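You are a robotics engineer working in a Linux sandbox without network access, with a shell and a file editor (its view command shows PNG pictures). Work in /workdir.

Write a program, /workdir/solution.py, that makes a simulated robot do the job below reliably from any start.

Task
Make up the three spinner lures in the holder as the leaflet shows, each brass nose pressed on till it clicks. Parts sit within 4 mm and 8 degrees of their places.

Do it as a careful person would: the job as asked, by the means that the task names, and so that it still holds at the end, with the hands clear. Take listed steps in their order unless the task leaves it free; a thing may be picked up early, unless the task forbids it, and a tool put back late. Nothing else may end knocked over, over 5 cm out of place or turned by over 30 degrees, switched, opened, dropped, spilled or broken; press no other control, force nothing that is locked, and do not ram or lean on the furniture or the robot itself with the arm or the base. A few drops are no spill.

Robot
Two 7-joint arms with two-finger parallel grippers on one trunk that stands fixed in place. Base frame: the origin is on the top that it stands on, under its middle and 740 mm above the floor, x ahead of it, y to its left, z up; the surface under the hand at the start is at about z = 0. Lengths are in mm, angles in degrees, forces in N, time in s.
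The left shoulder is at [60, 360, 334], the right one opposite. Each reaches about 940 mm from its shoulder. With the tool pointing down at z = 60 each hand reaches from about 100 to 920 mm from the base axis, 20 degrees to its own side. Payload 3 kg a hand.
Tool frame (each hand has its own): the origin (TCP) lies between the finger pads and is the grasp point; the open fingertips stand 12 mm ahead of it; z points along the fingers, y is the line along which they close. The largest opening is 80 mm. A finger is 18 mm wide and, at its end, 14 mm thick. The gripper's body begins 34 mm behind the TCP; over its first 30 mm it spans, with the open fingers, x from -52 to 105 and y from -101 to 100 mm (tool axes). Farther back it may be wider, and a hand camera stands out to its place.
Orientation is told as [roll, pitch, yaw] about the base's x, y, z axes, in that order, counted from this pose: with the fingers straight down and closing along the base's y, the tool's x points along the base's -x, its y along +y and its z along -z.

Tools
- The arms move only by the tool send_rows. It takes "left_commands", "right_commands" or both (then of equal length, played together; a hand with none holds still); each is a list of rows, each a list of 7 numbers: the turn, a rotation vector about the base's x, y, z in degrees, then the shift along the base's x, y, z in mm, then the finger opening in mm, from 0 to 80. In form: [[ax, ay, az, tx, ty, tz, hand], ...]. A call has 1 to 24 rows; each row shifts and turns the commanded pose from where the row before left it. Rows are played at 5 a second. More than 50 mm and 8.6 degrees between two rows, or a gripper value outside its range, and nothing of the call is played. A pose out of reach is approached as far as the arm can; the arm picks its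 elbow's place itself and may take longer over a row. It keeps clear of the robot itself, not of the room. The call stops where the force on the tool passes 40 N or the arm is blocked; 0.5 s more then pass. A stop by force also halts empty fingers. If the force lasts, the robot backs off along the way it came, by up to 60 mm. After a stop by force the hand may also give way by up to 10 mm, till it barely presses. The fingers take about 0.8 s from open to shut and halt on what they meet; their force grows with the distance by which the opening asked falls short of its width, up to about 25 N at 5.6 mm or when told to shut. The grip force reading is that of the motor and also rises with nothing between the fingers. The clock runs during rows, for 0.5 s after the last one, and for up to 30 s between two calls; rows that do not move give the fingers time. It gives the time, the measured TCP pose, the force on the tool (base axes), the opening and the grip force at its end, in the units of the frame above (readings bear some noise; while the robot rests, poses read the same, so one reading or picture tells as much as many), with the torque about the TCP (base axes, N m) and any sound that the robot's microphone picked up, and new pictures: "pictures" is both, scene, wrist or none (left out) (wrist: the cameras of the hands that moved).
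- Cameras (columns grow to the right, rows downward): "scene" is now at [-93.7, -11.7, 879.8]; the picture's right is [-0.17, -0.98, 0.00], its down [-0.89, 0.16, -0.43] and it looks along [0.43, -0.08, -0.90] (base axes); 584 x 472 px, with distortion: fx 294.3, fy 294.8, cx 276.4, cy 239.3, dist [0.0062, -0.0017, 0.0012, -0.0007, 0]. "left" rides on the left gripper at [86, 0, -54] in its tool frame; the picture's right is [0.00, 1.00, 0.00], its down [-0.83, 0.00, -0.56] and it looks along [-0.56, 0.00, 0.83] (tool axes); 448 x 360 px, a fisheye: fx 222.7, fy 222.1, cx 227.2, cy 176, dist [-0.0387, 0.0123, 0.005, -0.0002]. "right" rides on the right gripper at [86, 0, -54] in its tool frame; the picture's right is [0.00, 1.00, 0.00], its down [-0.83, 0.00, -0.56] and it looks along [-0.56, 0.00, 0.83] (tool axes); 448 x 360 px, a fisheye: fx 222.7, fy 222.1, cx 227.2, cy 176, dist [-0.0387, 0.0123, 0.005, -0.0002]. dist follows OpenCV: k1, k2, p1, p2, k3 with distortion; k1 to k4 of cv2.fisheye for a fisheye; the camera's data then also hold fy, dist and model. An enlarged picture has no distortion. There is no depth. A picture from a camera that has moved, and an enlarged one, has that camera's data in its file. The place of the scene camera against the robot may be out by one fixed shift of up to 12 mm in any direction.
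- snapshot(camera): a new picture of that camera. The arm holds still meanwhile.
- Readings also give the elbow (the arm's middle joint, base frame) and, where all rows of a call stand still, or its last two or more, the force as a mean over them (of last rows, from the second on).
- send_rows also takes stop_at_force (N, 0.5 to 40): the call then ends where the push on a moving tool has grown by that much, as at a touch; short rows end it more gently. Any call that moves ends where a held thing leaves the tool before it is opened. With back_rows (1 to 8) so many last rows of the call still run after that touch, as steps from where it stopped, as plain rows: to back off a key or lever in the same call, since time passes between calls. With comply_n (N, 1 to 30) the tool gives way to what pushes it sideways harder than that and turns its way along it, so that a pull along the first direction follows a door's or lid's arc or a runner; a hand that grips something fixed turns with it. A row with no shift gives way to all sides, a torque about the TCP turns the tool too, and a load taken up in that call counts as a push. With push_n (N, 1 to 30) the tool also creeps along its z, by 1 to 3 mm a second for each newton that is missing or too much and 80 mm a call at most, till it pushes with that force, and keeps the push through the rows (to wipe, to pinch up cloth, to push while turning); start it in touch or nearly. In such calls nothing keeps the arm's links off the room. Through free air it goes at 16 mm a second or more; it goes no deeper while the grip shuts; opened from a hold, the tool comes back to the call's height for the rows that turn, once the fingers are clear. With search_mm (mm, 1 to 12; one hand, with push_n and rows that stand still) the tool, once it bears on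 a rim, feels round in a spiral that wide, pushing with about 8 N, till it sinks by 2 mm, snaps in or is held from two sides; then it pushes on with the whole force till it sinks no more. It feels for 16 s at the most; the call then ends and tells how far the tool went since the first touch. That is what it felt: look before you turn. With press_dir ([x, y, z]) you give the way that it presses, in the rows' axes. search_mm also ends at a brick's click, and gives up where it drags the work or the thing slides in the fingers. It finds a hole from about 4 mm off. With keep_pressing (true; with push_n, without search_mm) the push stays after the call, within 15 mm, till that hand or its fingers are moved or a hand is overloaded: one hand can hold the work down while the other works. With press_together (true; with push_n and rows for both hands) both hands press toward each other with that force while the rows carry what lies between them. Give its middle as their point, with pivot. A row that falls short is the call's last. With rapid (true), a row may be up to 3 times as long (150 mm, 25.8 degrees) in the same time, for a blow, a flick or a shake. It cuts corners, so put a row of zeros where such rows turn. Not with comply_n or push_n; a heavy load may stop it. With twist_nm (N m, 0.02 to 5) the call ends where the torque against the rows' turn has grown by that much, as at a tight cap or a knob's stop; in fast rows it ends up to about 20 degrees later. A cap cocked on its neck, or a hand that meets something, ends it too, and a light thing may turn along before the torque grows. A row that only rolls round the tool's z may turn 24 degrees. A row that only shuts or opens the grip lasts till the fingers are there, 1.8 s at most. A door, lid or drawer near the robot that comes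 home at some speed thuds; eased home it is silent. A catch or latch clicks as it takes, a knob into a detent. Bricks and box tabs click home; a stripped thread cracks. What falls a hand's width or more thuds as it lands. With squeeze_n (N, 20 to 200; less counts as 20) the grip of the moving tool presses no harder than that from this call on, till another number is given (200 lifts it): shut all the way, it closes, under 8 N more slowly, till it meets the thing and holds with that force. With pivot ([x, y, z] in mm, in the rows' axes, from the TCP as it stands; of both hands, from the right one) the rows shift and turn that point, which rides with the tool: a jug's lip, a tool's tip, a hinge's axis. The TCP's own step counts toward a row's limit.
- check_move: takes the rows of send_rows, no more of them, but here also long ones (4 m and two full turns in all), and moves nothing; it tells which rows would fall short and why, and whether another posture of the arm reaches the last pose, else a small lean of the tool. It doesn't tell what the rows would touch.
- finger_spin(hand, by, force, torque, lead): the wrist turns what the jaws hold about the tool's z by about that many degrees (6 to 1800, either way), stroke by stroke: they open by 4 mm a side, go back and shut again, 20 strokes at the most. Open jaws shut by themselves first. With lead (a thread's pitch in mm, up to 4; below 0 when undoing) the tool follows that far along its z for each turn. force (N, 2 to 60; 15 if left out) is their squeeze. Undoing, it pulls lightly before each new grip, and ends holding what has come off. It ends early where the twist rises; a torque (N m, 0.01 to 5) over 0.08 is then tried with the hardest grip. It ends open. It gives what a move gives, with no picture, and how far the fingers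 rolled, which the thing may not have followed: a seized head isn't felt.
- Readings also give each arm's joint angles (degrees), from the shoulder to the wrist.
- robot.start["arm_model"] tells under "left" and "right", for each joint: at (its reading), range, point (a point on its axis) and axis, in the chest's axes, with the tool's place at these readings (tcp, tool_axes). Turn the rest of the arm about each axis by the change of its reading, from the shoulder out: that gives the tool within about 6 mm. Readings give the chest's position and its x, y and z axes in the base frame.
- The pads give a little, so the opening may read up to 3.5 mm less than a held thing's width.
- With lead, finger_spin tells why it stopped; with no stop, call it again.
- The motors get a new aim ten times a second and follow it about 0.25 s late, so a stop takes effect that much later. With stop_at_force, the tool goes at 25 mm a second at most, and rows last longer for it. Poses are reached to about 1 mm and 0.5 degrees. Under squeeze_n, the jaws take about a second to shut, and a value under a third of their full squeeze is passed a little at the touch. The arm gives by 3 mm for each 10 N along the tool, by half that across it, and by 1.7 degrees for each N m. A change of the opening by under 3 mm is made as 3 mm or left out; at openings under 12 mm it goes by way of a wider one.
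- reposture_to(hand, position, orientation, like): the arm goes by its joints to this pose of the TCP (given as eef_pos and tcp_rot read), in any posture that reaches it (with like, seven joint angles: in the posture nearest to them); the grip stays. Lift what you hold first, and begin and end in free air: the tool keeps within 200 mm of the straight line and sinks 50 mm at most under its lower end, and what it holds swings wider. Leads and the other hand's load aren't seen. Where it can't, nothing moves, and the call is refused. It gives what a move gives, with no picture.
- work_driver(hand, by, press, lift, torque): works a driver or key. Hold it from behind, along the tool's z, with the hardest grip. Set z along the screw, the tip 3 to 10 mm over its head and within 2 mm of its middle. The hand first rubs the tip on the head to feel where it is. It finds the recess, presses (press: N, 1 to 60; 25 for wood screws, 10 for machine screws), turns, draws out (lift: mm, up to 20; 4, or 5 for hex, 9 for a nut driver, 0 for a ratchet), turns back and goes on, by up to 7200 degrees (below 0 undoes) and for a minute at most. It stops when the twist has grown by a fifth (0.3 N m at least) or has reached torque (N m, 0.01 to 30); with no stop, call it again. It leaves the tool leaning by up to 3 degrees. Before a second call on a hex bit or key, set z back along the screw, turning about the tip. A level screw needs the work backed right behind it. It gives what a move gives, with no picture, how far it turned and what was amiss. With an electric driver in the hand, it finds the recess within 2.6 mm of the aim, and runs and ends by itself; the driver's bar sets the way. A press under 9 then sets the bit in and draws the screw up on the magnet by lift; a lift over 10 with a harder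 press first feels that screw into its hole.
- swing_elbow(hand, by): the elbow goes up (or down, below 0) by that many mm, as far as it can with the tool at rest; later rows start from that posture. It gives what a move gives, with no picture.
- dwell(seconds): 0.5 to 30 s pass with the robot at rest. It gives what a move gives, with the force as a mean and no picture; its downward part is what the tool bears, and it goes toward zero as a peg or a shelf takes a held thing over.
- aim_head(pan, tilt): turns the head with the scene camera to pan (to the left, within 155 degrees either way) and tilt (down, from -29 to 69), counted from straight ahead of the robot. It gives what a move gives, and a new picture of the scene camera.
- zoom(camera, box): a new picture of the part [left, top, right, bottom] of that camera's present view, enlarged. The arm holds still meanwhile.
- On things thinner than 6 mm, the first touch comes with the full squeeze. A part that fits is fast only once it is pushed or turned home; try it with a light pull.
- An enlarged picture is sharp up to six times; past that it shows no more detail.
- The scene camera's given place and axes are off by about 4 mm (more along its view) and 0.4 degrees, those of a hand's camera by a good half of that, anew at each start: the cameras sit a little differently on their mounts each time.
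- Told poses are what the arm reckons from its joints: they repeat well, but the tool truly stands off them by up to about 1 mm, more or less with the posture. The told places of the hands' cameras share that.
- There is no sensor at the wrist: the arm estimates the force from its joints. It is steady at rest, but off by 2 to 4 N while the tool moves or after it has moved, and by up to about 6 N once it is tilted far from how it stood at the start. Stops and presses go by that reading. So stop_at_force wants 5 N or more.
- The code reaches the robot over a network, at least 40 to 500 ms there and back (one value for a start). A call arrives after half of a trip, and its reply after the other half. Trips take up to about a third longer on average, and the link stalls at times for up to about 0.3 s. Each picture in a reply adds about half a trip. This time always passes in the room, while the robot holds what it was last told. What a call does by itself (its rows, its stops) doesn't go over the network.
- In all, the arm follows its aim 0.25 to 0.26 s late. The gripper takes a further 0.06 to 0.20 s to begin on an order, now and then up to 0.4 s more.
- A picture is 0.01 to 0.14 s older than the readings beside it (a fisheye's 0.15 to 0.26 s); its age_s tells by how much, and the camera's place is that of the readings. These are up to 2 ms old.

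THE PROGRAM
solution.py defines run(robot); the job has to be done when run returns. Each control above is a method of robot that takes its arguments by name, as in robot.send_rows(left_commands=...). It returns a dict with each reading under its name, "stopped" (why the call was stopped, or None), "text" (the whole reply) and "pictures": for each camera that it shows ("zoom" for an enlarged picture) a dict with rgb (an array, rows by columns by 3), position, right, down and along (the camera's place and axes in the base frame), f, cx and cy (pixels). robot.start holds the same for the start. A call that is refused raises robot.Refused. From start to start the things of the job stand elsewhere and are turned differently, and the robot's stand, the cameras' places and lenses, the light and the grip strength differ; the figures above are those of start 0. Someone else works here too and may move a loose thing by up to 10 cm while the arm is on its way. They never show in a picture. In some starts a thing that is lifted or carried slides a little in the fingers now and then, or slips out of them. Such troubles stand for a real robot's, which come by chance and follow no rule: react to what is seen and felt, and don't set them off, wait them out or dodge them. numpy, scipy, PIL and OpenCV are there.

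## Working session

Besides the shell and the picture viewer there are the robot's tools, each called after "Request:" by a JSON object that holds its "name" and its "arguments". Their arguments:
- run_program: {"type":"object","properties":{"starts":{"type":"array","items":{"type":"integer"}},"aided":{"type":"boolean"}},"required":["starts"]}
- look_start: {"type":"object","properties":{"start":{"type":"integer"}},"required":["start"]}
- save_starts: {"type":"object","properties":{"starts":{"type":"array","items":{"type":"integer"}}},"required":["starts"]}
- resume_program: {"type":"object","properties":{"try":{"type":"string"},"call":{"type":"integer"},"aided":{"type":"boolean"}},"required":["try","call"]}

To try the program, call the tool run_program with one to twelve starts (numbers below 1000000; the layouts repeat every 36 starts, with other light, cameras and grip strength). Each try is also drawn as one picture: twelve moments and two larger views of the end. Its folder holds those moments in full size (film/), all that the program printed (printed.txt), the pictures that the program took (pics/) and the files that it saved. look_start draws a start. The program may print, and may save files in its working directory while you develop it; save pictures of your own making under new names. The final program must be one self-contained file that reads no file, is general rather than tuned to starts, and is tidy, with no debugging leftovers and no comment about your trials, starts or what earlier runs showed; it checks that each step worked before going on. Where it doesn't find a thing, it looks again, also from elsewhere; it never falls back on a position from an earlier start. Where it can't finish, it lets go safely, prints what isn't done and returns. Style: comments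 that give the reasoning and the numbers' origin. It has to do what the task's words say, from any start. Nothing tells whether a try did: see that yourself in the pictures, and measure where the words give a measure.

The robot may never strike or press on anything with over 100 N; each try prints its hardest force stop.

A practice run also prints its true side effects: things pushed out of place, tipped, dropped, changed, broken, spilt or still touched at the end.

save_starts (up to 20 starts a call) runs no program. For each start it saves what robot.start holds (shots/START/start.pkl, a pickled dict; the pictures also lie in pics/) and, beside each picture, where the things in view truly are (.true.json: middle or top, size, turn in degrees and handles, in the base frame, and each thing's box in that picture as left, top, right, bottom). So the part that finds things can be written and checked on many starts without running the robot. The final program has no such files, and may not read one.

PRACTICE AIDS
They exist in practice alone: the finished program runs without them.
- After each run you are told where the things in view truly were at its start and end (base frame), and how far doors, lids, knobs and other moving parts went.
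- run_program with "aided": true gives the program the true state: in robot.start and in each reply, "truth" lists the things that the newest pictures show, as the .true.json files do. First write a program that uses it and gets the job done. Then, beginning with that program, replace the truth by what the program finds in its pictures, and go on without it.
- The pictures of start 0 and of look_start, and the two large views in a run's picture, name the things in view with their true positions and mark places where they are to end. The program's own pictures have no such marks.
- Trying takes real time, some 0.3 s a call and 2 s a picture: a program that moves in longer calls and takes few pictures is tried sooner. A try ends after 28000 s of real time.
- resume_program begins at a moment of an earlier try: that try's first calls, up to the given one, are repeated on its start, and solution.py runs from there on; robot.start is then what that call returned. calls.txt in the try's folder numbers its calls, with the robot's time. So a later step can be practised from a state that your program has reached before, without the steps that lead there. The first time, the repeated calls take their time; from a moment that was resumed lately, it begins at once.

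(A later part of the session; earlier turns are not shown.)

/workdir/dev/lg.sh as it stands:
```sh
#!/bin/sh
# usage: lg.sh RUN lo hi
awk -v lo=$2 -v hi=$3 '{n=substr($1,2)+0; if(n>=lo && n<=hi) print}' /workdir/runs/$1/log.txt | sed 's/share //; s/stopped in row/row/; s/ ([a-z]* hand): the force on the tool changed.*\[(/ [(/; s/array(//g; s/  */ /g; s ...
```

```bash
cd /workdir && cat src/k_job.py
```

```text
# ---------------------------------------------------------------------------------------------
# The job
# ---------------------------------------------------------------------------------------------

ATTEMPTS = 14  # for each part; shifting it counts as one

# Where to feel for the way in. A bore or a hole takes what is within 1 to 1.3 mm of its middle;
# pictures are least sure along the line of sight, which is the first coordinate here.
PECKS = [radius * heading(yaw) for radius, yaws in ((0, (0, 0)), (1.6, (0, 180, 60, 240, 120, 300)), (3.2, (0, 180))) for yaw in yaws]


class Job:
    def __init__(self, robot):
        self.scout = Scout(robot)
        self.bench = self.scout.bench
        self.grip = None     # while a part is held
        self.hemmed = None   # while room is being made for a part
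        # A refused call, or a picture that upsets a fit, is a setback like any other.
        self.setbacks = Setback, robot.Refused, ValueError, cv2.error

    @property
    def arm(self):
        return self.scout.active

    # Choosing

    def obstacles_later(self, arm, part, but=None):
        """What will stand round a part when its turn comes, `but` for one lure."""
        scout, holder = self.scout, self.bench.holder
        things = scout.obstacles(arm, [part, *(other for other in scout.parts if other.shape is BODY), *scout.placed()])
        for lure in scout.lures:
            if lure is not but:
                things.append(post(lure.hole, 8, SEAT[NOSE] + 27 if part.shape is NOSE else WIRE_TIP))
                if SEAT[part.shape] >= SEAT[PROPELLER]:
                    things += footprints(lure.parts.get(PROPELLER, Fit(PROPELLER, at_height(lure.hole, SEAT[PROPELLER]), holder.axes)))
        return things

    def way_to_shift(self, part, arms, later=False):
        """The price and the best Grip or Shove for getting a part somewhere else, now or `later`."""
        then = {arm: self.obstacles_later(arm, part) for arm in arms}
        obstacles = then if later else {arm: self.scout.obstacles(arm, [part]) for arm in arms}
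        found = sorted((grip for arm in arms for grip in takings(arm, part, obstacles[arm], rough=True)),
                       key=lambda grip: grip.pose.price)
        plans = [(grip.pose.price + least_set_down(grip), grip) for grip in distinct(found)]
        # A shove is less sure than a fair grip, and stands nothing up.
        extra = 30 + AGAIN * (not stands(part))
        if best(plans)[0] > extra + 40 and not (part.shape is BODY and stands(part)):
            plans += [(price + extra, shove) for arm in arms
                      for price, shove in shoves(arm, part, obstacles[arm], then[arm]) + rolls(arm, part, obstacles[arm])]
        return best(plans)

    def way_to_thread(self, part, lure, arms, tilts=None):
        """The price and the best Grip that takes a part straight to the lure."""
        return best((grip.pose.price + pose.price, grip) for arm in arms for grip, pose in threadings(
            arm, takings(arm, part, self.scout.obstacles(arm, [part]), False, tilts),
            lure, self.bench.holder, self.scout.obstacles(arm, lure.parts.values())))

    def choose(self, part, lure, arms, reluctance):
        """A Grip or Shove for the part, or None; and whether that takes it straight to the lure."""
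        price, grip = self.way_to_thread(part, lure, arms)
        if price > reluctance:
            shifting_price, plan = self.way_to_shift(part, arms)
            if shifting_price + reluctance < price:
                return plan, False
        return grip, True

    def spots(self, part, next_arm):
        """Places on the bench and the boards to put a part on for `next_arm`, the best first."""
        spots = self.bench.spot(*np.meshgrid(np.arange(-60, 320, 15.0), np.arange(60, 760, 15.0))).reshape(-1, 3)
        for board in self.bench.boards:
            spots[beside(self.bench.outline(board), spots) < -25, 2] = BOARD_TOP
        things = self.obstacles_later(self.arm, part) + self.scout.obstacles(self.arm)
        if part.shape is BODY:
            # It is as much in the way of the other parts as they would be in its way, were they as tall.
            things += [post(other.middle, 0, WIRE_TIP) for other in self.scout.parts]
        if self.hemmed:
            things.append(post(self.hemmed.middle, 70, WIRE_TIP))
        room = roominess(things, spots)
        # The poorer the grip, the shorter the way had better be.
        cost = 100 * (1 - room) + (0.02 + 0.004 * max(self.grip.cost - 30, 0)) * level_distance(spots.T, self.arm.place)
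        # An arm can turn and tilt its hand most freely at 350 to 530 from its base.
        for arm, weight in ((self.arm, 0.1), (next_arm, 0.25)):
            cost += weight * np.maximum(np.abs(level_distance(spots.T, arm.base) - 440) - 90, 0)
        chosen = []
        for index in np.argsort(cost):
            if len(chosen) < 6 and room[index] > 0.3 and all(level_distance(spots[index], spot) > 45 for spot in chosen):
                chosen.append(spots[index])
        return chosen

    def next_steps(self, arm, part):
        """The grips that would get a part further, each at the cost of all that follows from it."""
        if not ready(part):
            options = [replace(grip, cost=grip.cost + least_set_down(grip)) for grip in grips(part, rough=True) if grip.cost < AGAIN]
            return sorted(options, key=lambda grip: grip.cost)[:24]
        lure = self.lure_for(part)
        options, costs = [grip for grip in grips(part, rough=False) if grip.cost < AGAIN], {}
        for grip, pose in threadings(arm, options, lure, self.bench.holder, self.obstacles_later(arm, part, but=lure)):
            costs[grip.likeness] = min(costs.get(grip.likeness, np.inf), pose.price)
        return [replace(grip, cost=grip.cost + costs[grip.likeness]) for grip in options if grip.likeness in costs]

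    def lure_for(self, part):
        lures = self.scout.lacking(part.shape) or self.scout.lures
        return min(lures, key=lambda lure: part.mismatch[PALETTE[part.shape][lure.mark]])

    def settings(self, spot, next_arm, steps):
        """Poses for putting the held part down on a spot, at a cost that includes the next step.

        `steps` keeps the grips for that step from one spot to the next.
        """
        arm, grip, found = self.arm, self.grip, []
        for tilt, offset, cost in set_downs(grip):
            moves = [(grip.opening, spot + turn(yaw * UP) @ offset, tool_axes(yaw, tilt), LIFT, cost) for yaw in YAWS]
            poses = [pose for pose in rated(arm, self.scout.obstacles(arm), moves) if np.isfinite(pose.cost)]
            landings = [landed(grip.held.carried(pose.place, pose.axes), spot[2]) for pose in poses]
            if poses:
                if tilt not in steps:
                    steps[tilt] = self.next_steps(next_arm, landings[0])
                moves = [step.taking(landing) for landing in landings for step in steps[tilt]]
                costs = [pose.price for pose in rated(next_arm, self.obstacles_later(next_arm, grip.held), moves)]
                onward = np.reshape(costs, (len(poses), -1)).min(axis=1, initial=3 * AGAIN)
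                found += [replace(pose, cost=pose.cost + more) for pose, more in zip(poses, onward)]
        return found

    # Handling

    def check_hold(self, square=True):
        """The opening tells whether the part is still there, and whether it is still `square` to the pads."""
        name, width = self.grip.held.shape.name, self.grip.width
        if self.arm.gap < 0.6:
            raise Slipped(f"the {name} is not in the fingers")
        if square and abs(self.arm.gap - width) > 2.5:
            raise Setback(f"the {name} has turned in the fingers")

    def come_down(self, pose):
        """Lower the hand into a pose, unless it meets something."""
        arm = pose.arm
        if not (arm.move(pose.place + 8 * UP, pose.axes, step=5, touch=8) and arm.move(pose.place, step=2, touch=7)):
            pose.shun()
            raise Setback(f"the {arm.side} hand met something on its way down")
        arm.trim(pose.place)

    def pick(self, part, grip):
        arm, pose = grip.pose.arm, grip.pose
        self.scout.go([pose])
        arm.set_fingers(grip.opening)
        self.come_down(pose)
        arm.set_fingers(0)
        if not 0.6 < arm.gap < grip.opening - 2:
            pose.shun()
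            arm.set_fingers(grip.opening)
            raise Setback(f"the fingers missed the {part.shape.name}")
        # Closing centres the part between the pads.
        held = part.seen_from(arm.place, arm.axes)
        self.grip = replace(grip, held=replace(held, place=held.place + [0, grip.held.middle[1] - held.middle[1], 0]))
        self.scout.parts.remove(part)
        try:
            free = arm.move(pose.place + LIFT * UP, step=5, touch=15)
            self.check_hold(square=False)
            if free and part.shape is BODY:
                # One that has slid down the fingers would drag the rack along.
                free = self.look_in_hand() and np.linalg.norm(self.grip.held.place - held.place) < 12 or not stands(part)
            if not free:
                arm.move(pose.place, step=2, touch=5.5)
                self.let_go(pose.place[2] + LIFT)
                self.scout.parts.append(part)
                raise Setback(f"the {part.shape.name} has not come up with the hand")
        except Setback:
            pose.shun()
            raise

    def let_go(self, z):
        """Open the fingers and rise to z. Returns where the part was left."""
        arm, grip, self.grip = self.arm, self.grip, None
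        part = grip.held.carried(arm.place, arm.axes)
        arm.set_fingers(grip.opening)
        arm.move(at_height(arm.aim, z), step=10)
        return part

    def put_down(self, elsewhere=True):
        """Put the held part back or `elsewhere`: where it can best be taken from again, standing if it can."""
        scout, arm, grip = self.scout, self.arm, self.grip
        self.check_hold(square=False)
        for lure in scout.lures:
            lure.doubtful = False
        back = replace(grip.pose, cost=10 * AGAIN * elsewhere)
        steps = {next_arm: {} for next_arm in (scout.arms[0], arm) if elsewhere}
        spots = [(rank, spot, next_arm) for next_arm in steps for rank, spot in enumerate(self.spots(grip.held, next_arm))]
        poses = [back]
        for rank, spot, next_arm in sorted(spots, key=lambda entry: entry[0]):
            if min(pose.price for pose in poses) > least_set_down(grip) + 60 + 10 * rank:
                poses += self.settings(spot, next_arm, steps[next_arm])
        pose = scout.go(poses, grip.load)
        self.check_hold(square=False)
        if arm.move(pose.place + 12 * UP, pose.axes, step=5, touch=8):
            arm.move(pose.place, step=1.5, touch=5.5)
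        part = self.let_go(pose.place[2] + LIFT)
        if pose.cost > 3 * AGAIN:
            # This leads nowhere, so the next try is to go differently.
            pose.shun()
            grip.pose.shun()
        scout.parts.append(part if pose is back else landed(part, self.bench.ground(part.middle)))

    def shove(self, part, shove):
        scout, arm, pose = self.scout, shove.pose.arm, shove.pose
        scout.go([pose], self.grip.load if self.grip else ())
        arm.set_fingers(0)
        begin, end = shove.stroke
        if shove.from_above:
            self.come_down(replace(pose, place=pose.place + 4 * UP))
            if not arm.move(pose.place - 2.5 * UP, step=1, touch=5.5):
                arm.move(arm.aim - 1.7 * UP, loaded=True)  # some 5 N, by the give of the arm
            through = arm.move(arm.aim + end - begin, step=3, touch=12, loaded=True)
        else:
            self.come_down(pose)
            pose.shun()  # should the part stay where it is, the next try is to go differently
            through = arm.move(begin, step=3, touch=7)
            if through:
                arm.trim(begin)
                through = arm.move(arm.aim + end - begin, step=4, touch=8)
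                arm.move(end - 3 * unit(end - begin) if through else begin, step=5)
            if not through:
                arm.move(pose.place, step=5)
        arm.move(arm.aim + LIFT * UP, step=5)
        scout.parts.remove(part)
        scout.parts.append(replace(part, place=part.place + through * shove.shift))

    def look_in_hand(self):
        """Measure how the part sits in the fingers now. False if the picture does not tell."""
        arm, held = self.arm, self.grip.held
        expected = held.carried(arm.place, arm.axes)
        pictures = [arm.look(expected.middle + 10 * UP * (held.shape is BODY), 45 if held.shape is BODY else 28)]

        def hidden(points, _):
            local = (points - arm.place) @ arm.axes
            return (np.abs(local[:, 1]) > arm.gap / 2 - 0.5) & (local[:, 2] < 14)

        # One view tells little along its line of sight; a part is likelier to have slid down than aside.
        frame = np.c_[np.cross(arm.axes[:, 1], UP), arm.axes[:, 1], UP]
        slides = np.arange(-34 if held.shape is BODY else -12, 6, 0.5)
        shifts = np.array(list(itertools.product([0], (-1, -0.5, 0, 0.5, 1), slides))) @ frame.T
        sway, pivot = (0.7, arm.place) if held.shape is BODY else (4, expected.middle)
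        turns = [2.5 * sway * k * frame[:, 1] for k in (0, -1, 1, -2, 2, -3, 3, -4, 4)]
        turns += [spin * UP for spin in (-8, 8, -16, 16, -24, 24) if held.shape in (PROPELLER, NOSE)]
        fits = []
        for vector in turns:
            guess = scan([expected.seen_from(pivot, np.eye(3)).carried(pivot, turn(vector))], pictures, shifts, 0.5, hidden)[0]
            fits.append(refine(guess, pictures, (0.4, 1.5, 3), (0.7, sway, 3), frame, hidden=hidden))
        # Nor does it tell much of a swing between the pads, so a turn counts only if it fits clearly better.
        fit = max(fits, key=lambda fit: fit.share + (0.2 if held.shape is BODY else 0.08) * (fit is fits[0]))
        if fit.share > SURE:
            self.grip.held = fit.seen_from(arm.place, arm.axes)
        return fit.share > SURE

    def find_entry(self, lure):
        """Measure the tip of the lure's wire or, while it has none, the middle of its hole."""
        if not lure.parts:
            hole = find_hole(lure.hole, self.arm.look_twice(lure.hole, 30, 20))
            return hole.place if hole else lure.hole
        # The more the camera is raised, the more the fingers stand between it and the tip.
        body, top, aside = lure.parts[BODY], [*lure.parts.values()][-1], 25 * max(self.arm.axes[2, 0], 0)
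        bare = HOLDER_TOP + 10 if top is body else top.points[:, 2].max() + 1
        pictures = self.arm.look_twice(at_height(body.place, (bare + WIRE_TIP) / 2), (WIRE_TIP - bare) / 2 + 15, 20, aside)
        fit = find_standing([replace(body, place=at_height(body.place, SEAT[BODY]))], pictures, lambda points, _: points[:, 2] < bare, 5)
        if fit:
            return fit.place + 90 * fit.axes[:, 2]
        # The grey wire may not stand out from the bench, but a bore keeps it within 0.8 mm of its middle.
        fit = find_standing([top], pictures, None, 4)
        return fit and at_height(fit.place, WIRE_TIP)

    def thread(self, lure):
        """Bring the held part onto the lure's wire, or a body into its hole, and let go."""
        scout, arm, grip = self.scout, self.arm, self.grip
        shape = grip.held.shape
        self.check_hold()
        plans = threadings(arm, [grip], lure, self.bench.holder, scout.obstacles(arm, lure.parts.values()))
        pose = scout.go([pose for _, pose in plans], grip.load)
        hover = pose.place + pose.rise * UP
        release = grip.held.carried(pose.place, pose.axes)
        self.check_hold()
        lure.doubtful = True
        arm.heard.clear()
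        for peck in PECKS:
            # A miss may push the wire aside or the part up, so both are measured each time.
            entry = self.find_entry(lure)
            arm.move(hover, pose.axes)
            self.check_hold()
            # The fingers hide much of a small part, but a body that is not made out has swung aside.
            swung = not self.look_in_hand() and shape is BODY
            part = grip.held.carried(arm.place, arm.axes)
            if entry is None or swung or part.tilt > 12:
                pose.shun()
                raise Setback("the wire is not to be seen" if entry is None else f"the {shape.name} has turned in the fingers")
            askew = np.linalg.norm(turn_between(part.axes, release.axes)) > 3
            axes = release.axes @ grip.held.axes.T if askew else pose.axes
            mouth = axes @ grip.held.place
            above = entry + turn((yaw_of(axes[:, 1]) - 90) * UP) @ peck + 3.5 * UP - mouth
            arm.move(above, axes, step=5)
            arm.trim(above)
            self.check_hold()
            if arm.move(arm.aim - 10 * UP, step=1, touch=5.5):
                break
            arm.move(at_height(arm.aim, above[2] + HOVER), pose.axes, step=5)
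        else:
            pose.shun()
            raise Setback(f"the {shape.name} does not go on")
        arm.move(at_height(arm.aim, release.place[2] - mouth[2]), step=1 if shape is NOSE else 2, touch=7)
        if shape is NOSE:
            self.press(lure)
        self.check_seat(lure, self.let_go(max(hover[2], WIRE_TIP + 22) + 13 * (shape is NOSE)), close=True)
        lure.doubtful = False

    def press(self, lure):
        """Push down on the nose, a millimetre at a time, until it clicks.

        The arm gives by 0.3 mm for each newton, so ten steps come to about 30 N. The nose itself
        has 1.2 mm to go: more means that it slides in the fingers.
        """
        arm, start = self.arm, self.arm.place[2]
        for _ in range(10):
            if any("snap" in sound or "click" in sound for sound in arm.heard) or start - arm.place[2] > 3:
                break
            arm.move(arm.aim - UP, loaded=True)
        lure.clicked = any("snap" in sound or "click" in sound for sound in arm.heard)
        arm.move(at_height(arm.aim, arm.place[2]), loaded=True)

    def press_with_fingertips(self, lure):
        """Press on the eye of a nose that the grip alone did not get home."""
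        nose = lure.parts[NOSE]
        axes = [tool_axes(yaw) for yaw in YAWS]
        place = nose.place + (27 + 12) * UP
        pose = self.scout.go([pose for arm in self.scout.arms for pose in
                              arm.rate(self.scout.obstacles(arm, lure.parts.values()), [place] * len(axes), axes, 0, 15)])
        arm = pose.arm
        arm.set_fingers(0)
        arm.trim(place + 15 * UP)
        arm.heard.clear()
        if not arm.move(arm.aim - 20 * UP, step=1, touch=5.5):
            self.press(lure)
        arm.move(place + 20 * UP, step=10)
        arm.set_fingers(20)
        self.check_seat(lure, nose)

    def check_seat(self, lure, part, close=False):
        """See that the part sits on the lure: from where the hand is, if `close`, then from elsewhere."""
        shape, known = part.shape, part.shape in lure.parts
        guess = Fit(shape, at_height(lure.hole, SEAT[shape]), turn(yaw_of(part.axes[:, 0]) * UP))
        guesses = [guess.turned(yaw * UP) for yaw in (range(0, 180, 10) if shape is PROPELLER else [0])]
        hidden = covered_by([self.bench.outline(self.bench.holder)], guess.place)
        middle, reach = (guess.place + 50 * UP, 50) if shape is BODY else (guess.middle, 34)
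        lure.parts.setdefault(shape, guess)
        try:
            for here in (close, False):
                pictures, pose = (self.arm.look_twice(middle, reach, 20), None) if here else self.scout.glance(middle, reach, lure.parts[shape])
                fit = find_standing(guesses, pictures, hidden, 4 + SEAT[shape] / 8, range(-4, 14), 1 if shape is BODY else 4)
                if fit:
                    break
                if pose:
                    pose.shun()
        finally:
            if not known:
                del lure.parts[shape]
        if not fit:
            if close:
                self.scout.lose(shape, lure.hole)
            raise Setback(f"the {shape.name} is not to be seen on the {MARKS[lure.mark]} lure")
        lure.parts[shape] = fit
        if abs(fit.place[2] - SEAT[shape]) > 3.5:
            lure.trouble = f"its {shape.name} sits {fit.place[2] - SEAT[shape]:+.0f} mm off its height"

    # The steps

    def carry_out(self, part, plan):
        if isinstance(plan, Shove):
            self.shove(part, plan)
        else:
            self.pick(part, plan)
            self.put_down()

    def shift(self, part, plan):
        """Get a part out of the way."""
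        print(f"moving the {part.colour} {part.shape.name} to where there is more room")
        part = self.scout.remeasure(part, plan.pose)
        _, plan = self.way_to_shift(part, [plan.pose.arm])
        if plan is None:
            raise Setback(f"no room to take the {part.shape.name}")
        self.carry_out(part, plan)
        self.scout.remeasure(self.scout.parts[-1])

    def sweep_out(self, part):
        """Sweep a part out from where the fingers do not reach, with a body that is borrowed from the rack."""
        scout, plans, onward = self.scout, [], {}

        def paddles(arm, bodies, tilt):
            return [(grip.pose.price, (body, grip)) for body in bodies if body.shape is BODY and stands(body)
                    for grip in takings(arm, body, scout.obstacles(arm, [body]), False, [tilt])]

        # Taken with the camera low, a body lies flat once the hand is tilted the other way.
        for arm, tilt in itertools.product(scout.arms, (-45, -39, -33, -24)):
            price, paddle = best(paddles(arm, scout.parts, tilt))
            for more, shove in shoves(arm, part, scout.obstacles(arm, [part]), self.obstacles_later(arm, part), paddle[1]) if paddle else ():
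                key, swept = tuple(np.round(shove.shift)), replace(part, place=part.place + shove.shift)
                if key not in onward:
                    onward[key] = min([2 * AGAIN] + [grip.pose.price for other in scout.arms
                                                     for grip in takings(other, swept, scout.obstacles(other, [part]), True)])
                plans.append((0.3 * price + more + onward[key], (*paddle, shove)))
        _, plan = best(plans)
        if plan is None:
            raise Hopeless(f"the {part.colour} {part.shape.name} is out of the hands' reach")
        print(f"sweeping the {part.colour} {part.shape.name} out into the open")
        body, grip, shove = plan
        _, paddle = best(paddles(grip.pose.arm, [scout.remeasure(body, grip.pose)], grip.tilt))
        if paddle:
            self.pick(*paddle)
            self.shove(part, shove)
            swept = scout.parts[-1]
            self.put_down(elsewhere=False)
            scout.remeasure(swept)

    def prepare(self):
        """Move the parts that the wires would make hard to get at, then those at the foot of the mast."""
        scout, left = self.scout, []
        for _ in range(2 * ATTEMPTS):
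            if scout.clues:
                self.attempt(scout.search, scout.missing)
            parts = [part for part in scout.parts if part.shape is not BODY and part not in left]
            by_holder = [part for part in parts if beside(self.bench.outline(self.bench.holder), part.middle) < 110]
            by_mast = [part for part in parts if np.hypot(*part.middle[:2]) < 140]
            if not by_holder + by_mast:
                return
            part = (by_holder + by_mast)[0]
            later = self.way_to_shift(part, scout.arms, later=True)[0] if by_holder else np.inf
            now, plan = self.way_to_shift(part, scout.arms) if later > 45 else (np.inf, None)
            if not by_holder and now > 2.5 * AGAIN and not isinstance(self.attempt(self.sweep_out, part), Hopeless):
                continue
            # What is awkward in any case is better done while there is room to try again.
            if now + (15 if later < 70 + AGAIN * (not stands(part)) else -15) < later:
                self.attempt(self.shift, part, plan)
            else:
                left.append(part)

    def make_room(self, part):
        self.hemmed = part
        for other in sorted(self.scout.parts, key=lambda other: level_distance(other.middle, part.middle)):
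            if other is not part and level_distance(other.middle, part.middle) < 110:
                _, plan = self.way_to_shift(other, self.scout.arms)
                if plan:
                    return self.shift(other, plan)
        self.scout.parts.sort(key=lambda other: other is not part)  # any other of its kind is to be tried first
        raise Hopeless(f"no room to take the {part.colour} {part.shape.name}")

    def advance(self, shape, lure, attempt):
        """Do the next thing toward getting such a part onto the lure."""
        scout, self.hemmed = self.scout, None
        if shape in lure.parts:
            return self.press_with_fingertips(lure)
        if lure.doubtful:
            # A part that left the fingers over the lure may have found its own way.
            lure.doubtful = False
            return self.check_seat(lure, Fit(shape, lure.hole, self.bench.holder.axes))
        part, reluctance = scout.find(shape, lure), 70 + 25 * attempt
        plan, _ = self.choose(part, lure, scout.arms, reluctance)
        if plan is None:
            return self.make_room(part)
        part = scout.remeasure(part, plan.pose)
        if part not in scout.choices(shape, lure):
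            return
        plan, direct = self.choose(part, lure, [plan.pose.arm], reluctance)
        if plan and direct:
            self.pick(part, plan)
            self.thread(lure)
        elif plan:
            self.carry_out(part, plan)

    def attempt(self, action, *arguments):
        """Run a step with an empty hand. After a setback, get the hand clear and return the setback."""
        self.scout.count_bodies()
        try:
            if self.grip:
                self.put_down()
            action(*arguments)
        except self.setbacks as setback:
            print(setback)
            if isinstance(setback, Slipped) and self.grip:
                self.scout.lose(self.grip.held.shape, self.arm.place)
                self.grip = None
            if self.arm and self.arm.place[2] < 135:
                with suppress(*self.setbacks):
                    z = max([self.arm.place[2] + LIFT] + [thing.top + 30 for thing in self.scout.unsure])
                    self.arm.move(at_height(self.arm.place, z), self.arm.axes, step=10)
            return setback

    def fit(self, shape, lure):
        """Get such a part onto the lure, or note why not."""
        setbacks = []
        for attempt in range(ATTEMPTS):
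            setbacks += filter(None, [self.attempt(self.advance, shape, lure, attempt)])
            if lure.trouble:
                return
            if lure.has(shape):
                return print(f"{MARKS[lure.mark]} lure: {PALETTE[shape][lure.mark]} {shape.name} in place")
            if sum(isinstance(setback, Hopeless) for setback in setbacks) == 2:
                break
        lure.trouble = str(setbacks[-1]) if setbacks else f"its {shape.name} could not be fitted"

    def do(self):
        scout = self.scout
        for step in (scout.set_up, scout.take_stock, scout.correct_head):
            if all(self.attempt(step) for _ in range(3)) and not scout.lures:
                return
        self.attempt(scout.search, scout.missing)
        self.prepare()
        # A lure that had to be given up gets a second chance when the bench is emptier.
        for _ in range(2):
            for lure in scout.lures:
                if not lure.has(NOSE):
                    lure.trouble = ""
            for shape, lure in itertools.product(SEAT, scout.lures):
                if not (lure.trouble or lure.has(shape)):
                    self.fit(shape, lure)

    def finish(self):
        """Leave the hands empty and out of the way."""
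        if all(self.attempt(self.scout.park) for _ in range(3)) and self.grip:
            # There is no way to a better place, so the part is set down on what lies below it.
            with suppress(*self.setbacks):
                self.arm.move(at_height(self.arm.place, 0), self.arm.axes, step=2, touch=6)
                self.let_go(200)


def run(robot):
    job = Job(robot)
    job.do()
    job.finish()
    for lure in job.scout.lures:
        print(f"The {MARKS[lure.mark]} lure is " + (f"not done: {lure.trouble}." if lure.trouble else "done."))
    if not job.scout.lures:
        print("No lure is done: the holder could not be measured.")
```

```bash
cd /workdir && ls runs/037_start298 | head -20; ls runs | tail -20; dev/lg.sh 037_start298 1000 1036 220 | cut -c1-200
```

```text
calls.txt
film
film.png
log.txt
pics
printed.txt
save.pkl
solution.py
032_start230
032_start260
032_start307
033_start252
033_start253
033_start254
034_start252
034_start253
034_start254
035_start253
035_start254
035_start255
036_start255
036_start256
036_start257
036_start258
037_start296
037_start297
037_start298
037_start299
[1002 1669s] stopped: row 11 [('left', [375.5, -62.4, 21.7], [1.8, 0.8, 3.6])]
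[1002 1669s] let go at [375.5 -62.4 21.7] F [1.8 0.8 3.6] gap 11.9 tilt -30 part [381.73 -64.11 1.21] tilt 0
[1004 1672s] choose True (24.7, 'left cost 7 room 15 yaw -210 tilt 0 at [381.72 -64.09 13.5 ] q [53 27 -0 130 0 24 -157.]') 1s
[1009 1678s] inspect left nw [225 315.] brass nose 0.80 at [381.71 -64.09 0 ] tilt 0 yaw 104 | ('brass nose', [-0.29, -0.09, -0.57]), 0) 2s
[1009 1678s] choose True (24.7, 'left cost 7 room 15 yaw -210 tilt 0 at [381.71 -64.09 13.5 ] q [53 27 -0 130 0 24 -157.]') 0s
[1009 1678s] pick nose 24.7 left cost 7 room 15 yaw -210 tilt 0 at [381.71 -64.09 13.5 ] q [53 27 -0 130 0 24 -157.]
[1018 1696s] gap 12.9 held [-0.04 0 14.1 ]
[1026 1708s] up 0.81
[1026 1708s] entry [1.14 0.25 72 ] left [61 38 0 95 -0 47 63.] tilt 0
[1028 1710s] in hand brass nose 0.76 at [388.64 -261.32 108.08] tilt 0.3 yaw -45 | ('brass nose', [0.58, 0.68, 0.51]), 0) moved [0.02 0.18 -0.08] gap 12.9 fitted
[1034 1721s] loaded aim [389.4 -260.61 95.02] at [389.7 -261.5 97.1] F [0 -0.3 8.5] gap 12.9
[1035 1722s] loaded aim [389.4 -260.61 94.02] at [389.9 -261.3 97.1] F [0.2 -0.1 9.6] gap 12.9
[1036 1724s] loaded aim [389.4 -260.61 93.02] at [390.2 -262.1 97 ] F [-0.6 0.9 10.5] gap 12.9
```

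```bash
cd /workdir && cat src/a_head.py src/b_geom.py src/c_room.py src/d_arm.py
```

```text
"""Make up the three spinner lures in the holder, as the leaflet shows.

The head camera maps the bench. The hand cameras, set right on the holder's holes, then measure
each part by fitting its outline in two views. Every grip is planned against the map, for whichever
arm reaches it better, and every step is checked by feel, sight or sound before the next begins.

Lengths are in mm, angles in degrees, forces in N; places are in the robot's base frame.
"""
import heapq
import itertools
from contextlib import suppress
from dataclasses import dataclass, field, replace
from functools import cached_property
from typing import NamedTuple

import cv2
import numpy as np
from scipy.ndimage import map_coordinates
from scipy.optimize import least_squares, linear_sum_assignment
from scipy.spatial.transform import Rotation

UP = np.array([0.0, 0.0, 1.0])


class Setback(Exception):
    """A step did not work out. The caller looks again and tries anew."""


class Slipped(Setback):
    """A part has left the fingers."""


class Hopeless(Setback):
    """Trying once more is unlikely to help."""


# ---------------------------------------------------------------------------------------------
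# Geometry and pictures
# ---------------------------------------------------------------------------------------------

FINGERS_DOWN = np.diag([-1.0, 1.0, -1.0])  # the tool's axes at roll = pitch = yaw = 0


def unit(v):
    return v / np.maximum(np.linalg.norm(v, axis=-1, keepdims=True), 1e-9)


def heading(yaw):
    return np.array([np.cos(np.radians(yaw)), np.sin(np.radians(yaw)), 0.0])


def yaw_of(v):
    return np.degrees(np.arctan2(v[1], v[0]))


def level_distance(a, b):
    return np.hypot(a[0] - b[0], a[1] - b[1])


def at_height(place, z):
    return np.array([place[0], place[1], z], float)


def turn(rotation_vector):
    return cv2.Rodrigues(np.radians(np.array(rotation_vector, float)))[0]


def turn_between(old, new):
    """The rotation vector that takes the old axes to the new ones."""
    rotation = new @ np.swapaxes(old, -1, -2)
    skew = (rotation - np.swapaxes(rotation, -1, -2))[..., [2, 0, 1], [1, 2, 0]]
    angle = np.arctan2(np.linalg.norm(skew, axis=-1), np.einsum("...ii", rotation) - 1)
    return unit(skew) * np.degrees(angle)[..., None]


def tool_axes(yaw, tilt=0.0):
    """Fingers closing level. A tilt above 0 leans the hand toward `yaw` and raises its camera."""
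    return turn(yaw * UP) @ turn([0.0, tilt, 0.0]) @ FINGERS_DOWN


class Picture:
    """A picture with its camera's place (`eye`) and axes (columns: right, down, along)."""

    def __init__(self, data):
        self.rgb = np.ascontiguousarray(data["rgb"])
        self.eye = np.array(data["position"], float)
        self.axes = np.array([data["right"], data["down"], data["along"]], float).T
        self.focal = np.array([data["f"], data.get("fy", data["f"])], float)
        self.centre = np.array([data["cx"], data["cy"]], float)
        self.fisheye = data.get("model") == "fisheye"
        self.edge_maps = {}

    def corrected(self, error):
        """The same picture from a camera shifted by error[:3] and turned by error[3:] (own axes)."""
        other = object.__new__(Picture)
        other.__dict__.update(self.__dict__)
        other.eye = self.eye + self.axes @ error[:3]
        other.axes = self.axes @ turn(error[3:])
        return other

    def project(self, points):
        """Pixels of the points. All measuring is done in enlarged pictures, which have no
        distortion; whole ones only serve to aim these, so their few pixels of it are left out."""
        local = (points - self.eye) @ self.axes
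        if self.fisheye:
            off_axis = np.linalg.norm(local[..., :2], axis=-1, keepdims=True)
            return self.centre + self.focal * unit(local[..., :2]) * np.arctan2(off_axis, local[..., 2:])
        return self.centre + self.focal * local[..., :2] / np.maximum(local[..., 2:], 1e-6)

    def pixels_per_mm(self, place):
        return self.focal[0] / ((place - self.eye) @ self.axes[:, 2])

    def sample(self, points):
        """Colours at a 2-D array of points, and which of these lie in the picture."""
        pixels = self.project(points).astype(np.float32)
        size = np.array(self.rgb.shape[1::-1])
        inside = ((pixels >= 1) & (pixels <= size - 2)).all(axis=-1)
        return cv2.remap(self.rgb, pixels[..., 0], pixels[..., 1], cv2.INTER_LINEAR), inside

    def box_round(self, place, reach):
        """The box to enlarge so as to see all that lies within `reach` of the place."""
        corners = self.project(place + reach * np.vstack([self.axes.T[:2], -self.axes.T[:2]]))
        size = np.array(self.rgb.shape[1::-1], float) - 1
        # Past six times an enlargement shows no more detail.
        half = np.clip(np.ptp(corners, axis=0).max() / 2, size.max() / 14, size.min() / 2)
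        middle = np.clip(self.project(place), half, size - half)
        return [float(v) for v in (*(middle - half), *(middle + half))]


# ---------------------------------------------------------------------------------------------
# What the hands must keep clear of
# ---------------------------------------------------------------------------------------------

ROOMY = 15.0  # more clearance than this is no better
TIGHT = 1.5   # less than this counts as a collision


class Obstacle(NamedTuple):
    """An upright prism on a rectangle, grown all round by `rounding`."""
    x: float
    y: float
    cos: float
    sin: float
    half_length: float
    half_width: float
    top: float
    rounding: float
    bottom: float

    def grown(self, wider, taller):
        return self._replace(rounding=self.rounding + wider, top=self.top + taller)

    def holds(self, points, margin=0):
        return (beside(self, points) < margin) & (points[..., 2] > self.bottom) & (points[..., 2] < self.top)


def block(place, yaw, length, width, top, rounding=0, bottom=0):
    return Obstacle(*map(float, (*place[:2], *heading(yaw)[:2], length / 2, width / 2, top, rounding, bottom)))


def post(place, radius, top):
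    return block(place, 0, 0, 0, top, radius)


def beside(obstacle, points):
    """Level distance of the points from an obstacle's outline, below 0 inside it."""
    x, y, cos, sin, half_length, half_width, _, rounding, _ = obstacle
    dx, dy = points[..., 0] - x, points[..., 1] - y
    along, across = np.abs(dx * cos + dy * sin) - half_length, np.abs(dy * cos - dx * sin) - half_width
    outside = np.hypot(np.maximum(along, 0), np.maximum(across, 0))
    return outside + np.minimum(np.maximum(along, across), 0) - rounding


def clearance(obstacles, points, radii):
    """Least level gap between each set of balls (sets, balls, 3) and the obstacles.

    Heights are known far better than outlines, so whatever a ball passes over by more than the
    arm's 1.2 mm of error does not count. What it passes under does, so that a pose that is clear
    can always be reached and left straight up and down.
    """
    if len(points) == 0:
        return np.zeros(0)
    radii = np.broadcast_to(radii, points.shape[1])
    underside = points[..., 2] - radii - 1.2
    lowest = underside.min(axis=1)
    gaps = np.where(lowest < 0, -ROOMY, ROOMY)
    middles = points[:, ::7].mean(axis=1)
    spreads = (level_distance(points.T, middles.T[:, None]).T + radii).max(axis=1)
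    for obstacle in obstacles:
        near = np.flatnonzero((gaps >= 0) & (lowest < obstacle.top) & (beside(obstacle, middles) < spreads + gaps))
        if len(near):
            sets, balls = np.nonzero(underside[near] < obstacle.top)
            found = beside(obstacle, points[near[sets], balls]) - radii[balls]
            gaps[near] = np.minimum(gaps[near], np.minimum.reduceat(found, np.searchsorted(sets, range(len(near)))))
    return gaps


def covered_by(obstacles, place):
    """A test for points near the place that the obstacles hide from a camera."""
    near = [obstacle for obstacle in obstacles if beside(obstacle, place) < 130]

    def hidden(points, eye):
        rays = points[:, None] + np.arange(1.5, 110, 3)[:, None] * unit(eye - points)[:, None]
        blocked = np.zeros(len(points), bool)
        for obstacle in near:
            blocked |= obstacle.holds(rays).any(axis=1)
        return blocked

    return hidden


def box_skin(x, y, z, spacing, radius):
    """Balls (x, y, z, radius) on the faces of a box."""
    ticks = [np.linspace(low, high, int(np.ceil(abs(high - low) / spacing)) + 1) for low, high in (x, y, z)]
    grid = np.stack(np.meshgrid(*ticks), axis=-1).reshape(-1, 3)
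    on_face = ((grid == [x[0], y[0], z[0]]) | (grid == [x[1], y[1], z[1]])).any(axis=1)
    return np.c_[grid[on_face], np.full(on_face.sum(), radius)]


# The hand in the tool frame, from its data sheet and pictures of it. A finger is given from its
# pad's face outward: the tip, and the shank that flares toward the palm.
FINGER = np.vstack([box_skin((-9, 9), (0, 14), (-6, 12), 4.5, 0), box_skin((-10, 10), (4, 20), (-16, -7), 7, 1),
                    box_skin((-10, 10), (6, 27), (-34, -17), 9, 2)])
HAND = np.vstack([box_skin((-32, 32), (-101, 101), (-46, -34), 11, 4),      # palm
                  box_skin((-52, 32), (-101, 101), (-100, -46), 18, 4),     # its back, with the camera's clamp
                  box_skin((32, 96), (-45, 45), (-60, -47), 13, 4),         # camera
                  box_skin((32, 112), (-45, 45), (-100, -64), 18, 4),
                  [(0, 0, -z, 52) for z in range(130, 260, 30)]])           # flange and last joint


def hand_balls(places, axes, openings, load=()):
    """The balls of the hand and its `load` at each of several tool poses, and their radii."""
    balls = np.vstack([FINGER, FINGER * [1, -1, 1, 1], HAND, *load]).astype(np.float32)
    points = np.float32(places)[:, None] + balls[:, :3] @ np.swapaxes(np.float32(axes), 1, 2)
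    outward = (np.reshape(openings, (-1, 1)) / 2 * axes[:, :, 1])[:, None]
    points[:, :len(FINGER)] += outward
    points[:, len(FINGER):2 * len(FINGER)] -= outward
    return points, balls[:, 3]


# ---------------------------------------------------------------------------------------------
# The arms
# ---------------------------------------------------------------------------------------------

# The most that each joint turns in one call. Short stretches pin the robot's own path to the checked one.
STRIDE = np.array([35, 30, 40, 35, 70, 60, 110])


class Kinematics:
    """An arm's joints, from the robot's own model. All methods work on many postures at once."""

    def __init__(self, start, side):
        model = start["arm_model"][side]
        chest, origin = np.array(start["chest axes"]).T, np.array(start["chest position"])
        self.at, self.limits = np.array(model["at"]), np.array(model["range"])
        self.points = np.array(model["point"]) @ chest.T + origin
        self.axes = unit(np.array(model["axis"]) @ chest.T)
        self.tcp = chest @ model["tcp"] + origin
        self.tool = chest @ np.array(model["tool_axes"]).T
        self.crosses = [np.cross(np.eye(3), axis) for axis in self.axes]

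    def forward(self, postures):
        """Tool places and axes, and a point on each joint's axis with that axis."""
        rotation, shift = np.tile(np.eye(3), (len(postures), 1, 1)), np.zeros((len(postures), 3))
        points, axes = [], []
        for point, axis, cross, angle in zip(self.points, self.axes, self.crosses, np.radians(postures - self.at).T):
            points.append(rotation @ point + shift)
            axes.append(rotation @ axis)
            angle = angle[:, None, None]
            rotation = rotation @ (np.eye(3) + np.sin(angle) * cross + (1 - np.cos(angle)) * (cross @ cross))
            shift = points[-1] - rotation @ point
        return rotation @ self.tcp + shift, rotation @ self.tool, np.stack(points, 1), np.stack(axes, 1)

    def margins(self, postures):
        return np.minimum(postures - self.limits[:, 0], self.limits[:, 1] - postures)

    def refine(self, places, axes, postures):
        """Postures for the tool poses, from first guesses, and their strain (inf: out of reach).

        Damped least squares. The spare freedom keeps the joints off their limits and the elbow
        upright, for there the robot's own solver follows straight rows without swinging it.
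        """
        postures, lever, steps = np.array(postures, float), 300.0, 28
        for step in range(steps):
            place, tool, points, joint_axes = self.forward(postures)
            error = np.c_[places - place, lever * np.radians(turn_between(tool, axes))]
            miss = np.linalg.norm(error, axis=1)
            error *= (130 / np.maximum(miss, 130))[:, None]
            jacobian = np.concatenate([np.cross(joint_axes, place[:, None] - points), lever * joint_axes], axis=2)
            inverse = jacobian @ np.linalg.inv(np.swapaxes(jacobian, 1, 2) @ jacobian + 25 * np.eye(6))
            ease = 0.4 * np.sign(self.limits.mean(axis=1) - postures) * np.maximum(20 - self.margins(postures), 0)
            ease[:, 2:4] = postures[:, 2:4] * [-0.2, 0]
            ease *= step < steps - 5
            error -= np.radians(np.einsum("nj,njk->nk", ease, jacobian))
            postures += np.degrees(np.einsum("njk,nk->nj", inverse, error)) + ease
            postures = np.clip(postures, *self.limits.T)
        margins = self.margins(postures)
        strain = np.maximum(20 - margins, 0).sum(axis=1) + np.abs(postures) @ [0, 0, 0.3, 0, 0.04, 0, 0]
        # Straight rows need reach to spare. The elbow is stretched at 27 degrees, and 55 leave 20 mm;
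        # the wrist is stretched at 0.
        strain += np.maximum(75 - postures[:, 3], 0) + np.maximum(20 - postures[:, 5], 0)
        sound = (margins.min(axis=1) > 4) & (np.abs(postures[:, 2]) < 45) & (postures[:, 3] > 55) & (postures[:, 5] > 10)
        return postures, np.where((miss < 0.5) & sound, strain, np.inf)

    def solve(self, places, axes):
        """The least strained posture for each tool pose, and its strain."""
        places, axes, rolls = np.asarray(places), np.asarray(axes), (-160, -45, 70)
        guesses = np.repeat([[[0.0, 15, 0, 120, 0, 45, roll]] for roll in rolls], len(places), axis=1)
        guesses[..., 0] = self.axes[0, 2] * yaw_of((places - self.points[0]).T)
        postures, strain = self.refine(np.vstack([places] * len(rolls)), np.vstack([axes] * len(rolls)),
                                       guesses.reshape(-1, 7))
        best = strain.reshape(len(rolls), -1).argmin(axis=0) * len(places) + np.arange(len(places))
        return postures[best], strain[best]

    def link_balls(self, postures):
        """Balls for the wrist and the outer half of the forearm, and their radii."""
        _, _, points, axes = self.forward(postures)
        elbow, wrist, pitch_axis = points[:, 3], points[:, 5], axes[:, 5]
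        balls = [wrist + 35 * pitch_axis, wrist - 35 * pitch_axis, 0.75 * wrist + 0.25 * elbow, (wrist + elbow) / 2]
        return np.stack(balls, axis=1).astype(np.float32), np.full(len(balls), 70, np.float32)


@dataclass(eq=False)
class Pose:
    """A tool pose for an arm. `posture` holds the tool `rise` above it."""
    arm: "Arm"
    place: np.ndarray
    axes: np.ndarray
    rise: float
    posture: np.ndarray
    room: float  # the hand's clearance
    cost: float

    @property
    def price(self):
        """The cost, and more where a posture much like this one has gone wrong before."""
        return self.cost + sum(80 * np.exp(-np.sum((self.posture - bad) ** 2) / 25 ** 2) for bad in self.arm.shunned)

    def shun(self):
        self.arm.shunned.append(self.posture)


class Arm:
    """One arm with its hand and camera. It follows the commanded pose, as rows are relative to it."""

    def __init__(self, robot, side, home, hub):
        """`home` is the posture it is parked in, `hub` a place where the hand is free to turn."""
        self.robot, self.side, self.home, self.hub = robot, side, np.array(home, float), hub
        self.joints = Kinematics(robot.start, side)
        self.base, self.home_place = self.joints.points[0], self.joints.forward(self.home[None])[0][0]
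        self.heard, self.shunned, self.trail = [], [], []
        self.read(robot.start)
        self.aim, self.aim_axes, self.opening = self.place, self.axes, min(self.gap, 80.0)
        data = robot.start["pictures"].get(side) or robot.snapshot(camera=side)["pictures"][side]
        self.camera = Picture(data)
        self.mount = self.axes.T @ (self.camera.eye - self.place), self.axes.T @ self.camera.axes
        self.camera_error = np.zeros(6)

    def read(self, reply):
        side = self.side
        self.place = np.array(reply[f"{side}_eef_pos"], float)
        self.axes = Rotation.from_euler("xyz", reply[f"{side}_tcp_rot"], degrees=True).as_matrix() @ FINGERS_DOWN
        self.posture = np.array(reply[f"{side}_joint angles"], float)
        self.force = np.array(reply[f"{side}_contact_force"], float)
        self.gap = reply[f"{side}_finger_gap"]
        self.stopped = reply.get("stopped")
        if reply.get("heard"):
            self.heard.append(str(reply["heard"]))

    def halt(self):
        """After a stop the robot takes the measured pose for the commanded one."""
        self.aim, self.aim_axes = self.place, self.axes
        if "left the tool" in (self.stopped or ""):
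            raise Slipped("the part has slipped from the fingers")

    def rows(self, rows, **options):
        self.read(self.robot.send_rows(**{f"{self.side}_commands": np.asarray(rows, float).tolist()}, **options))

    def move(self, place, axes=None, step=30.0, touch=None, loaded=False):
        """Go straight to a pose and let the arm settle. False if a touch of `touch` N came first.

        A `loaded` arm is pressing on something, so it is not expected to arrive.
        """
        place, axes = np.array(place, float), self.aim_axes if axes is None else axes
        shift, rotation = place - self.aim, turn_between(self.aim_axes, axes)
        count = int(max(np.linalg.norm(shift) / step, np.linalg.norm(rotation) / 8)) + 1
        rows = [[*rotation / count, *shift / count, self.opening]] * count + [[0] * 6 + [self.opening]] * 2
        for first in range(0, len(rows), 24):
            self.rows(rows[first:first + 24], **({"stop_at_force": touch} if touch else {}))
            if self.stopped:
                self.halt()
                if touch and "force" in self.stopped:
                    return False
                raise Setback(f"the {self.side} arm {self.stopped}")
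        self.aim, self.aim_axes = place, axes
        astray = np.linalg.norm(self.place - place) > 3 or np.linalg.norm(turn_between(self.axes, axes)) > 2.5
        if astray and not loaded:
            self.halt()
            raise Setback(f"the {self.side} arm fell short")
        return True

    def trim(self, place):
        """Take up the half millimetre by which friction in the joints leaves the tool off its aim."""
        for _ in range(2):
            if level_distance(self.place, place) > 0.25 or abs(self.place[2] - place[2]) > 0.5:
                self.move(self.aim + place - self.place)

    def set_fingers(self, opening):
        self.opening = float(min(opening, 80))
        self.rows([[0] * 6 + [self.opening]] * 3)

    def rate(self, obstacles, places, axes, opening, rise=0.0, shifts=((0, 0, 0),)):
        """A Pose for each of the tool poses, to be come down on from `rise` above it.

        The cost grows with strain and tightness. It is inf where the arm cannot go, or the hand is
        not clear at each of the `shifts`, which are given in its own axes.
        """
        places, axes = np.reshape(places, (-1, 3)), np.reshape(axes, (-1, 3, 3))
        opening, rise = np.broadcast_to(opening, len(places)), np.broadcast_to(rise, len(places))
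        postures, cost = np.zeros((len(places), 7)), np.full(len(places), np.inf)
        room = np.full(len(places), ROOMY)
        for shift in shifts:
            free = room >= TIGHT
            balls = hand_balls((places + axes @ shift)[free], axes[free], opening[free])
            room[free] = np.minimum(room[free], clearance(obstacles, *balls))
        free = room >= TIGHT
        if free.any():
            low, strain = self.joints.solve(places[free], axes[free])
            postures[free], strain_above = self.joints.refine((places + np.outer(rise, UP))[free], axes[free], low)
            links, radii = self.joints.link_balls(low)
            least = np.minimum(room[free], clearance(obstacles, links, radii))
            # The robot may refuse to bring its wrist within some 230 of the other arm's shoulder.
            crowding = np.maximum(235 - level_distance(links.T, self.base * [1, -1, 1]).min(axis=0), 0)
            strain = np.maximum(strain, strain_above) + 1.5 * crowding
            cost[free] = np.where(least >= TIGHT, strain + 100 / np.maximum(least, TIGHT), np.inf)
        return [Pose(self, *values) for values in zip(places, axes, rise, postures, room, cost)]

    def stopovers(self, ends):
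        """Postures to go by between two: above each end, on to the hub, drawn up high, and the way it came."""
        places, axes, _, _ = self.joints.forward(ends)
        raised = [places + lift * UP for lift in (50, 130, 230)]
        targets = raised + [raised[1] + share * (self.hub - raised[1]) for share in (0.2, 0.5, 1)]
        postures, strain = self.joints.refine(np.vstack(targets), *(np.concatenate([v] * len(targets)) for v in (axes, ends)))
        drawn_up = [np.array([end[0], -15, 0, 115, 0, 80, end[6]]) for end in ends]
        return [*postures[np.isfinite(strain)], *drawn_up, *self.trail]

    def route(self, obstacles, goal, load, barred):
        """The shortest clear way to a posture by the stopovers (A*), as a list of postures."""
        def balls(postures):
            hand = hand_balls(*self.joints.forward(postures)[:2], self.gap, load)
            return [np.concatenate(pair, axis=axis) for pair, axis in zip(zip(hand, self.joints.link_balls(postures)), (1, 0))]

        def length(a, b):
            return np.linalg.norm((b - a) / STRIDE)

        # Keep 8 mm over and beside everything, or what the ends of the way leave of that.
        ends, things = np.array([self.posture, goal]), []
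        at_ends = balls(ends)
        for thing in [*obstacles, post(self.base, 2000, 0)]:
            room = clearance([thing.grown(0, 8)], *at_ends).min()
            things.append(thing.grown(7, 8) if room >= 8 else thing.grown(min(clearance([thing], *at_ends).min(), 8) - 1, 0))

        def clear(a, b):
            return (not any(length(a, c) + length(b, d) < 0.3 for c, d in barred)
                    and clearance(things, *balls(np.linspace(a, b, int(np.abs(b - a).max() / 2) + 4))).min() >= 0)

        stops, queue, reached = [*ends, *self.stopovers(ends)], [(0, 0, [0])], set()
        while queue:
            _, gone, path = heapq.heappop(queue)
            if path[-1] in reached or len(path) > 1 and not clear(stops[path[-2]], stops[path[-1]]):
                continue
            if path[-1] == 1:
                return [stops[index] for index in path]
            reached.add(path[-1])
            for index, stop in enumerate(stops):
                further = gone + length(stops[path[-1]], stop) + 0.5
                heapq.heappush(queue, (further + length(stop, goal), further, path + [index]))
        raise Setback(f"no clear way for the {self.side} arm")

    def travel(self, obstacles, goal, load=()):
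        """Go by the joints to the posture `goal`, over or round the obstacles.

        `load` holds balls (x, y, z, radius) in the tool frame that stand for a carried thing.
        """
        barred = []  # stretches that the robot has refused, as it keeps clear of itself
        for _ in range(3):
            route = self.route(obstacles, goal, load, barred)
            try:
                for a, b in zip(route, route[1:]):
                    for posture in np.linspace(a, b, int(np.ceil((np.abs(b - a) / STRIDE).max())) + 1)[1:]:
                        self.reposture(posture)
                return
            except self.robot.Refused:
                barred += [(a, b), (self.posture, b)]
        raise Setback(f"the {self.side} arm refuses the way")

    def reposture(self, posture):
        (place,), (axes,), _, _ = self.joints.forward(posture[None])
        angles = Rotation.from_matrix(axes @ FINGERS_DOWN).as_euler("xyz", degrees=True)
        self.read(self.robot.reposture_to(hand=self.side, position=place.tolist(), orientation=angles.tolist(),
                                          like=posture.tolist()))
        if self.stopped or np.linalg.norm(self.place - place) > 3:
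            self.halt()
            raise Setback(f"the {self.side} arm {self.stopped or 'fell short'}")
        self.aim, self.aim_axes, self.trail = place, axes, [*self.trail[-5:], posture]

    def look(self, place, reach):
        """An enlarged picture of what lies within `reach` of the place.

        The camera's place is reckoned from the tool's, so that eye and hand share their error. The
        place told with a picture wanders against the tool by up to 3 mm from posture to posture.
        """
        self.camera.eye, self.camera.axes = self.place + self.axes @ self.mount[0], self.axes @ self.mount[1]
        reply = self.robot.zoom(camera=self.side, box=self.camera.corrected(self.camera_error).box_round(place, reach))
        picture = Picture(reply["pictures"]["zoom"])
        picture.eye, picture.axes = self.camera.eye, self.camera.axes
        return picture.corrected(self.camera_error)

    def look_twice(self, place, reach, spread, aside=0):
        """Two such pictures, from `spread` to either side of the present pose, or of one `aside` from the camera."""
        middle, pictures = self.aim + aside * np.cross(self.aim_axes[:, 1], UP), []
        for side in (-spread, spread):
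            self.move(middle + side * self.aim_axes[:, 1])
            pictures.append(self.look(place, reach))
        return pictures
```

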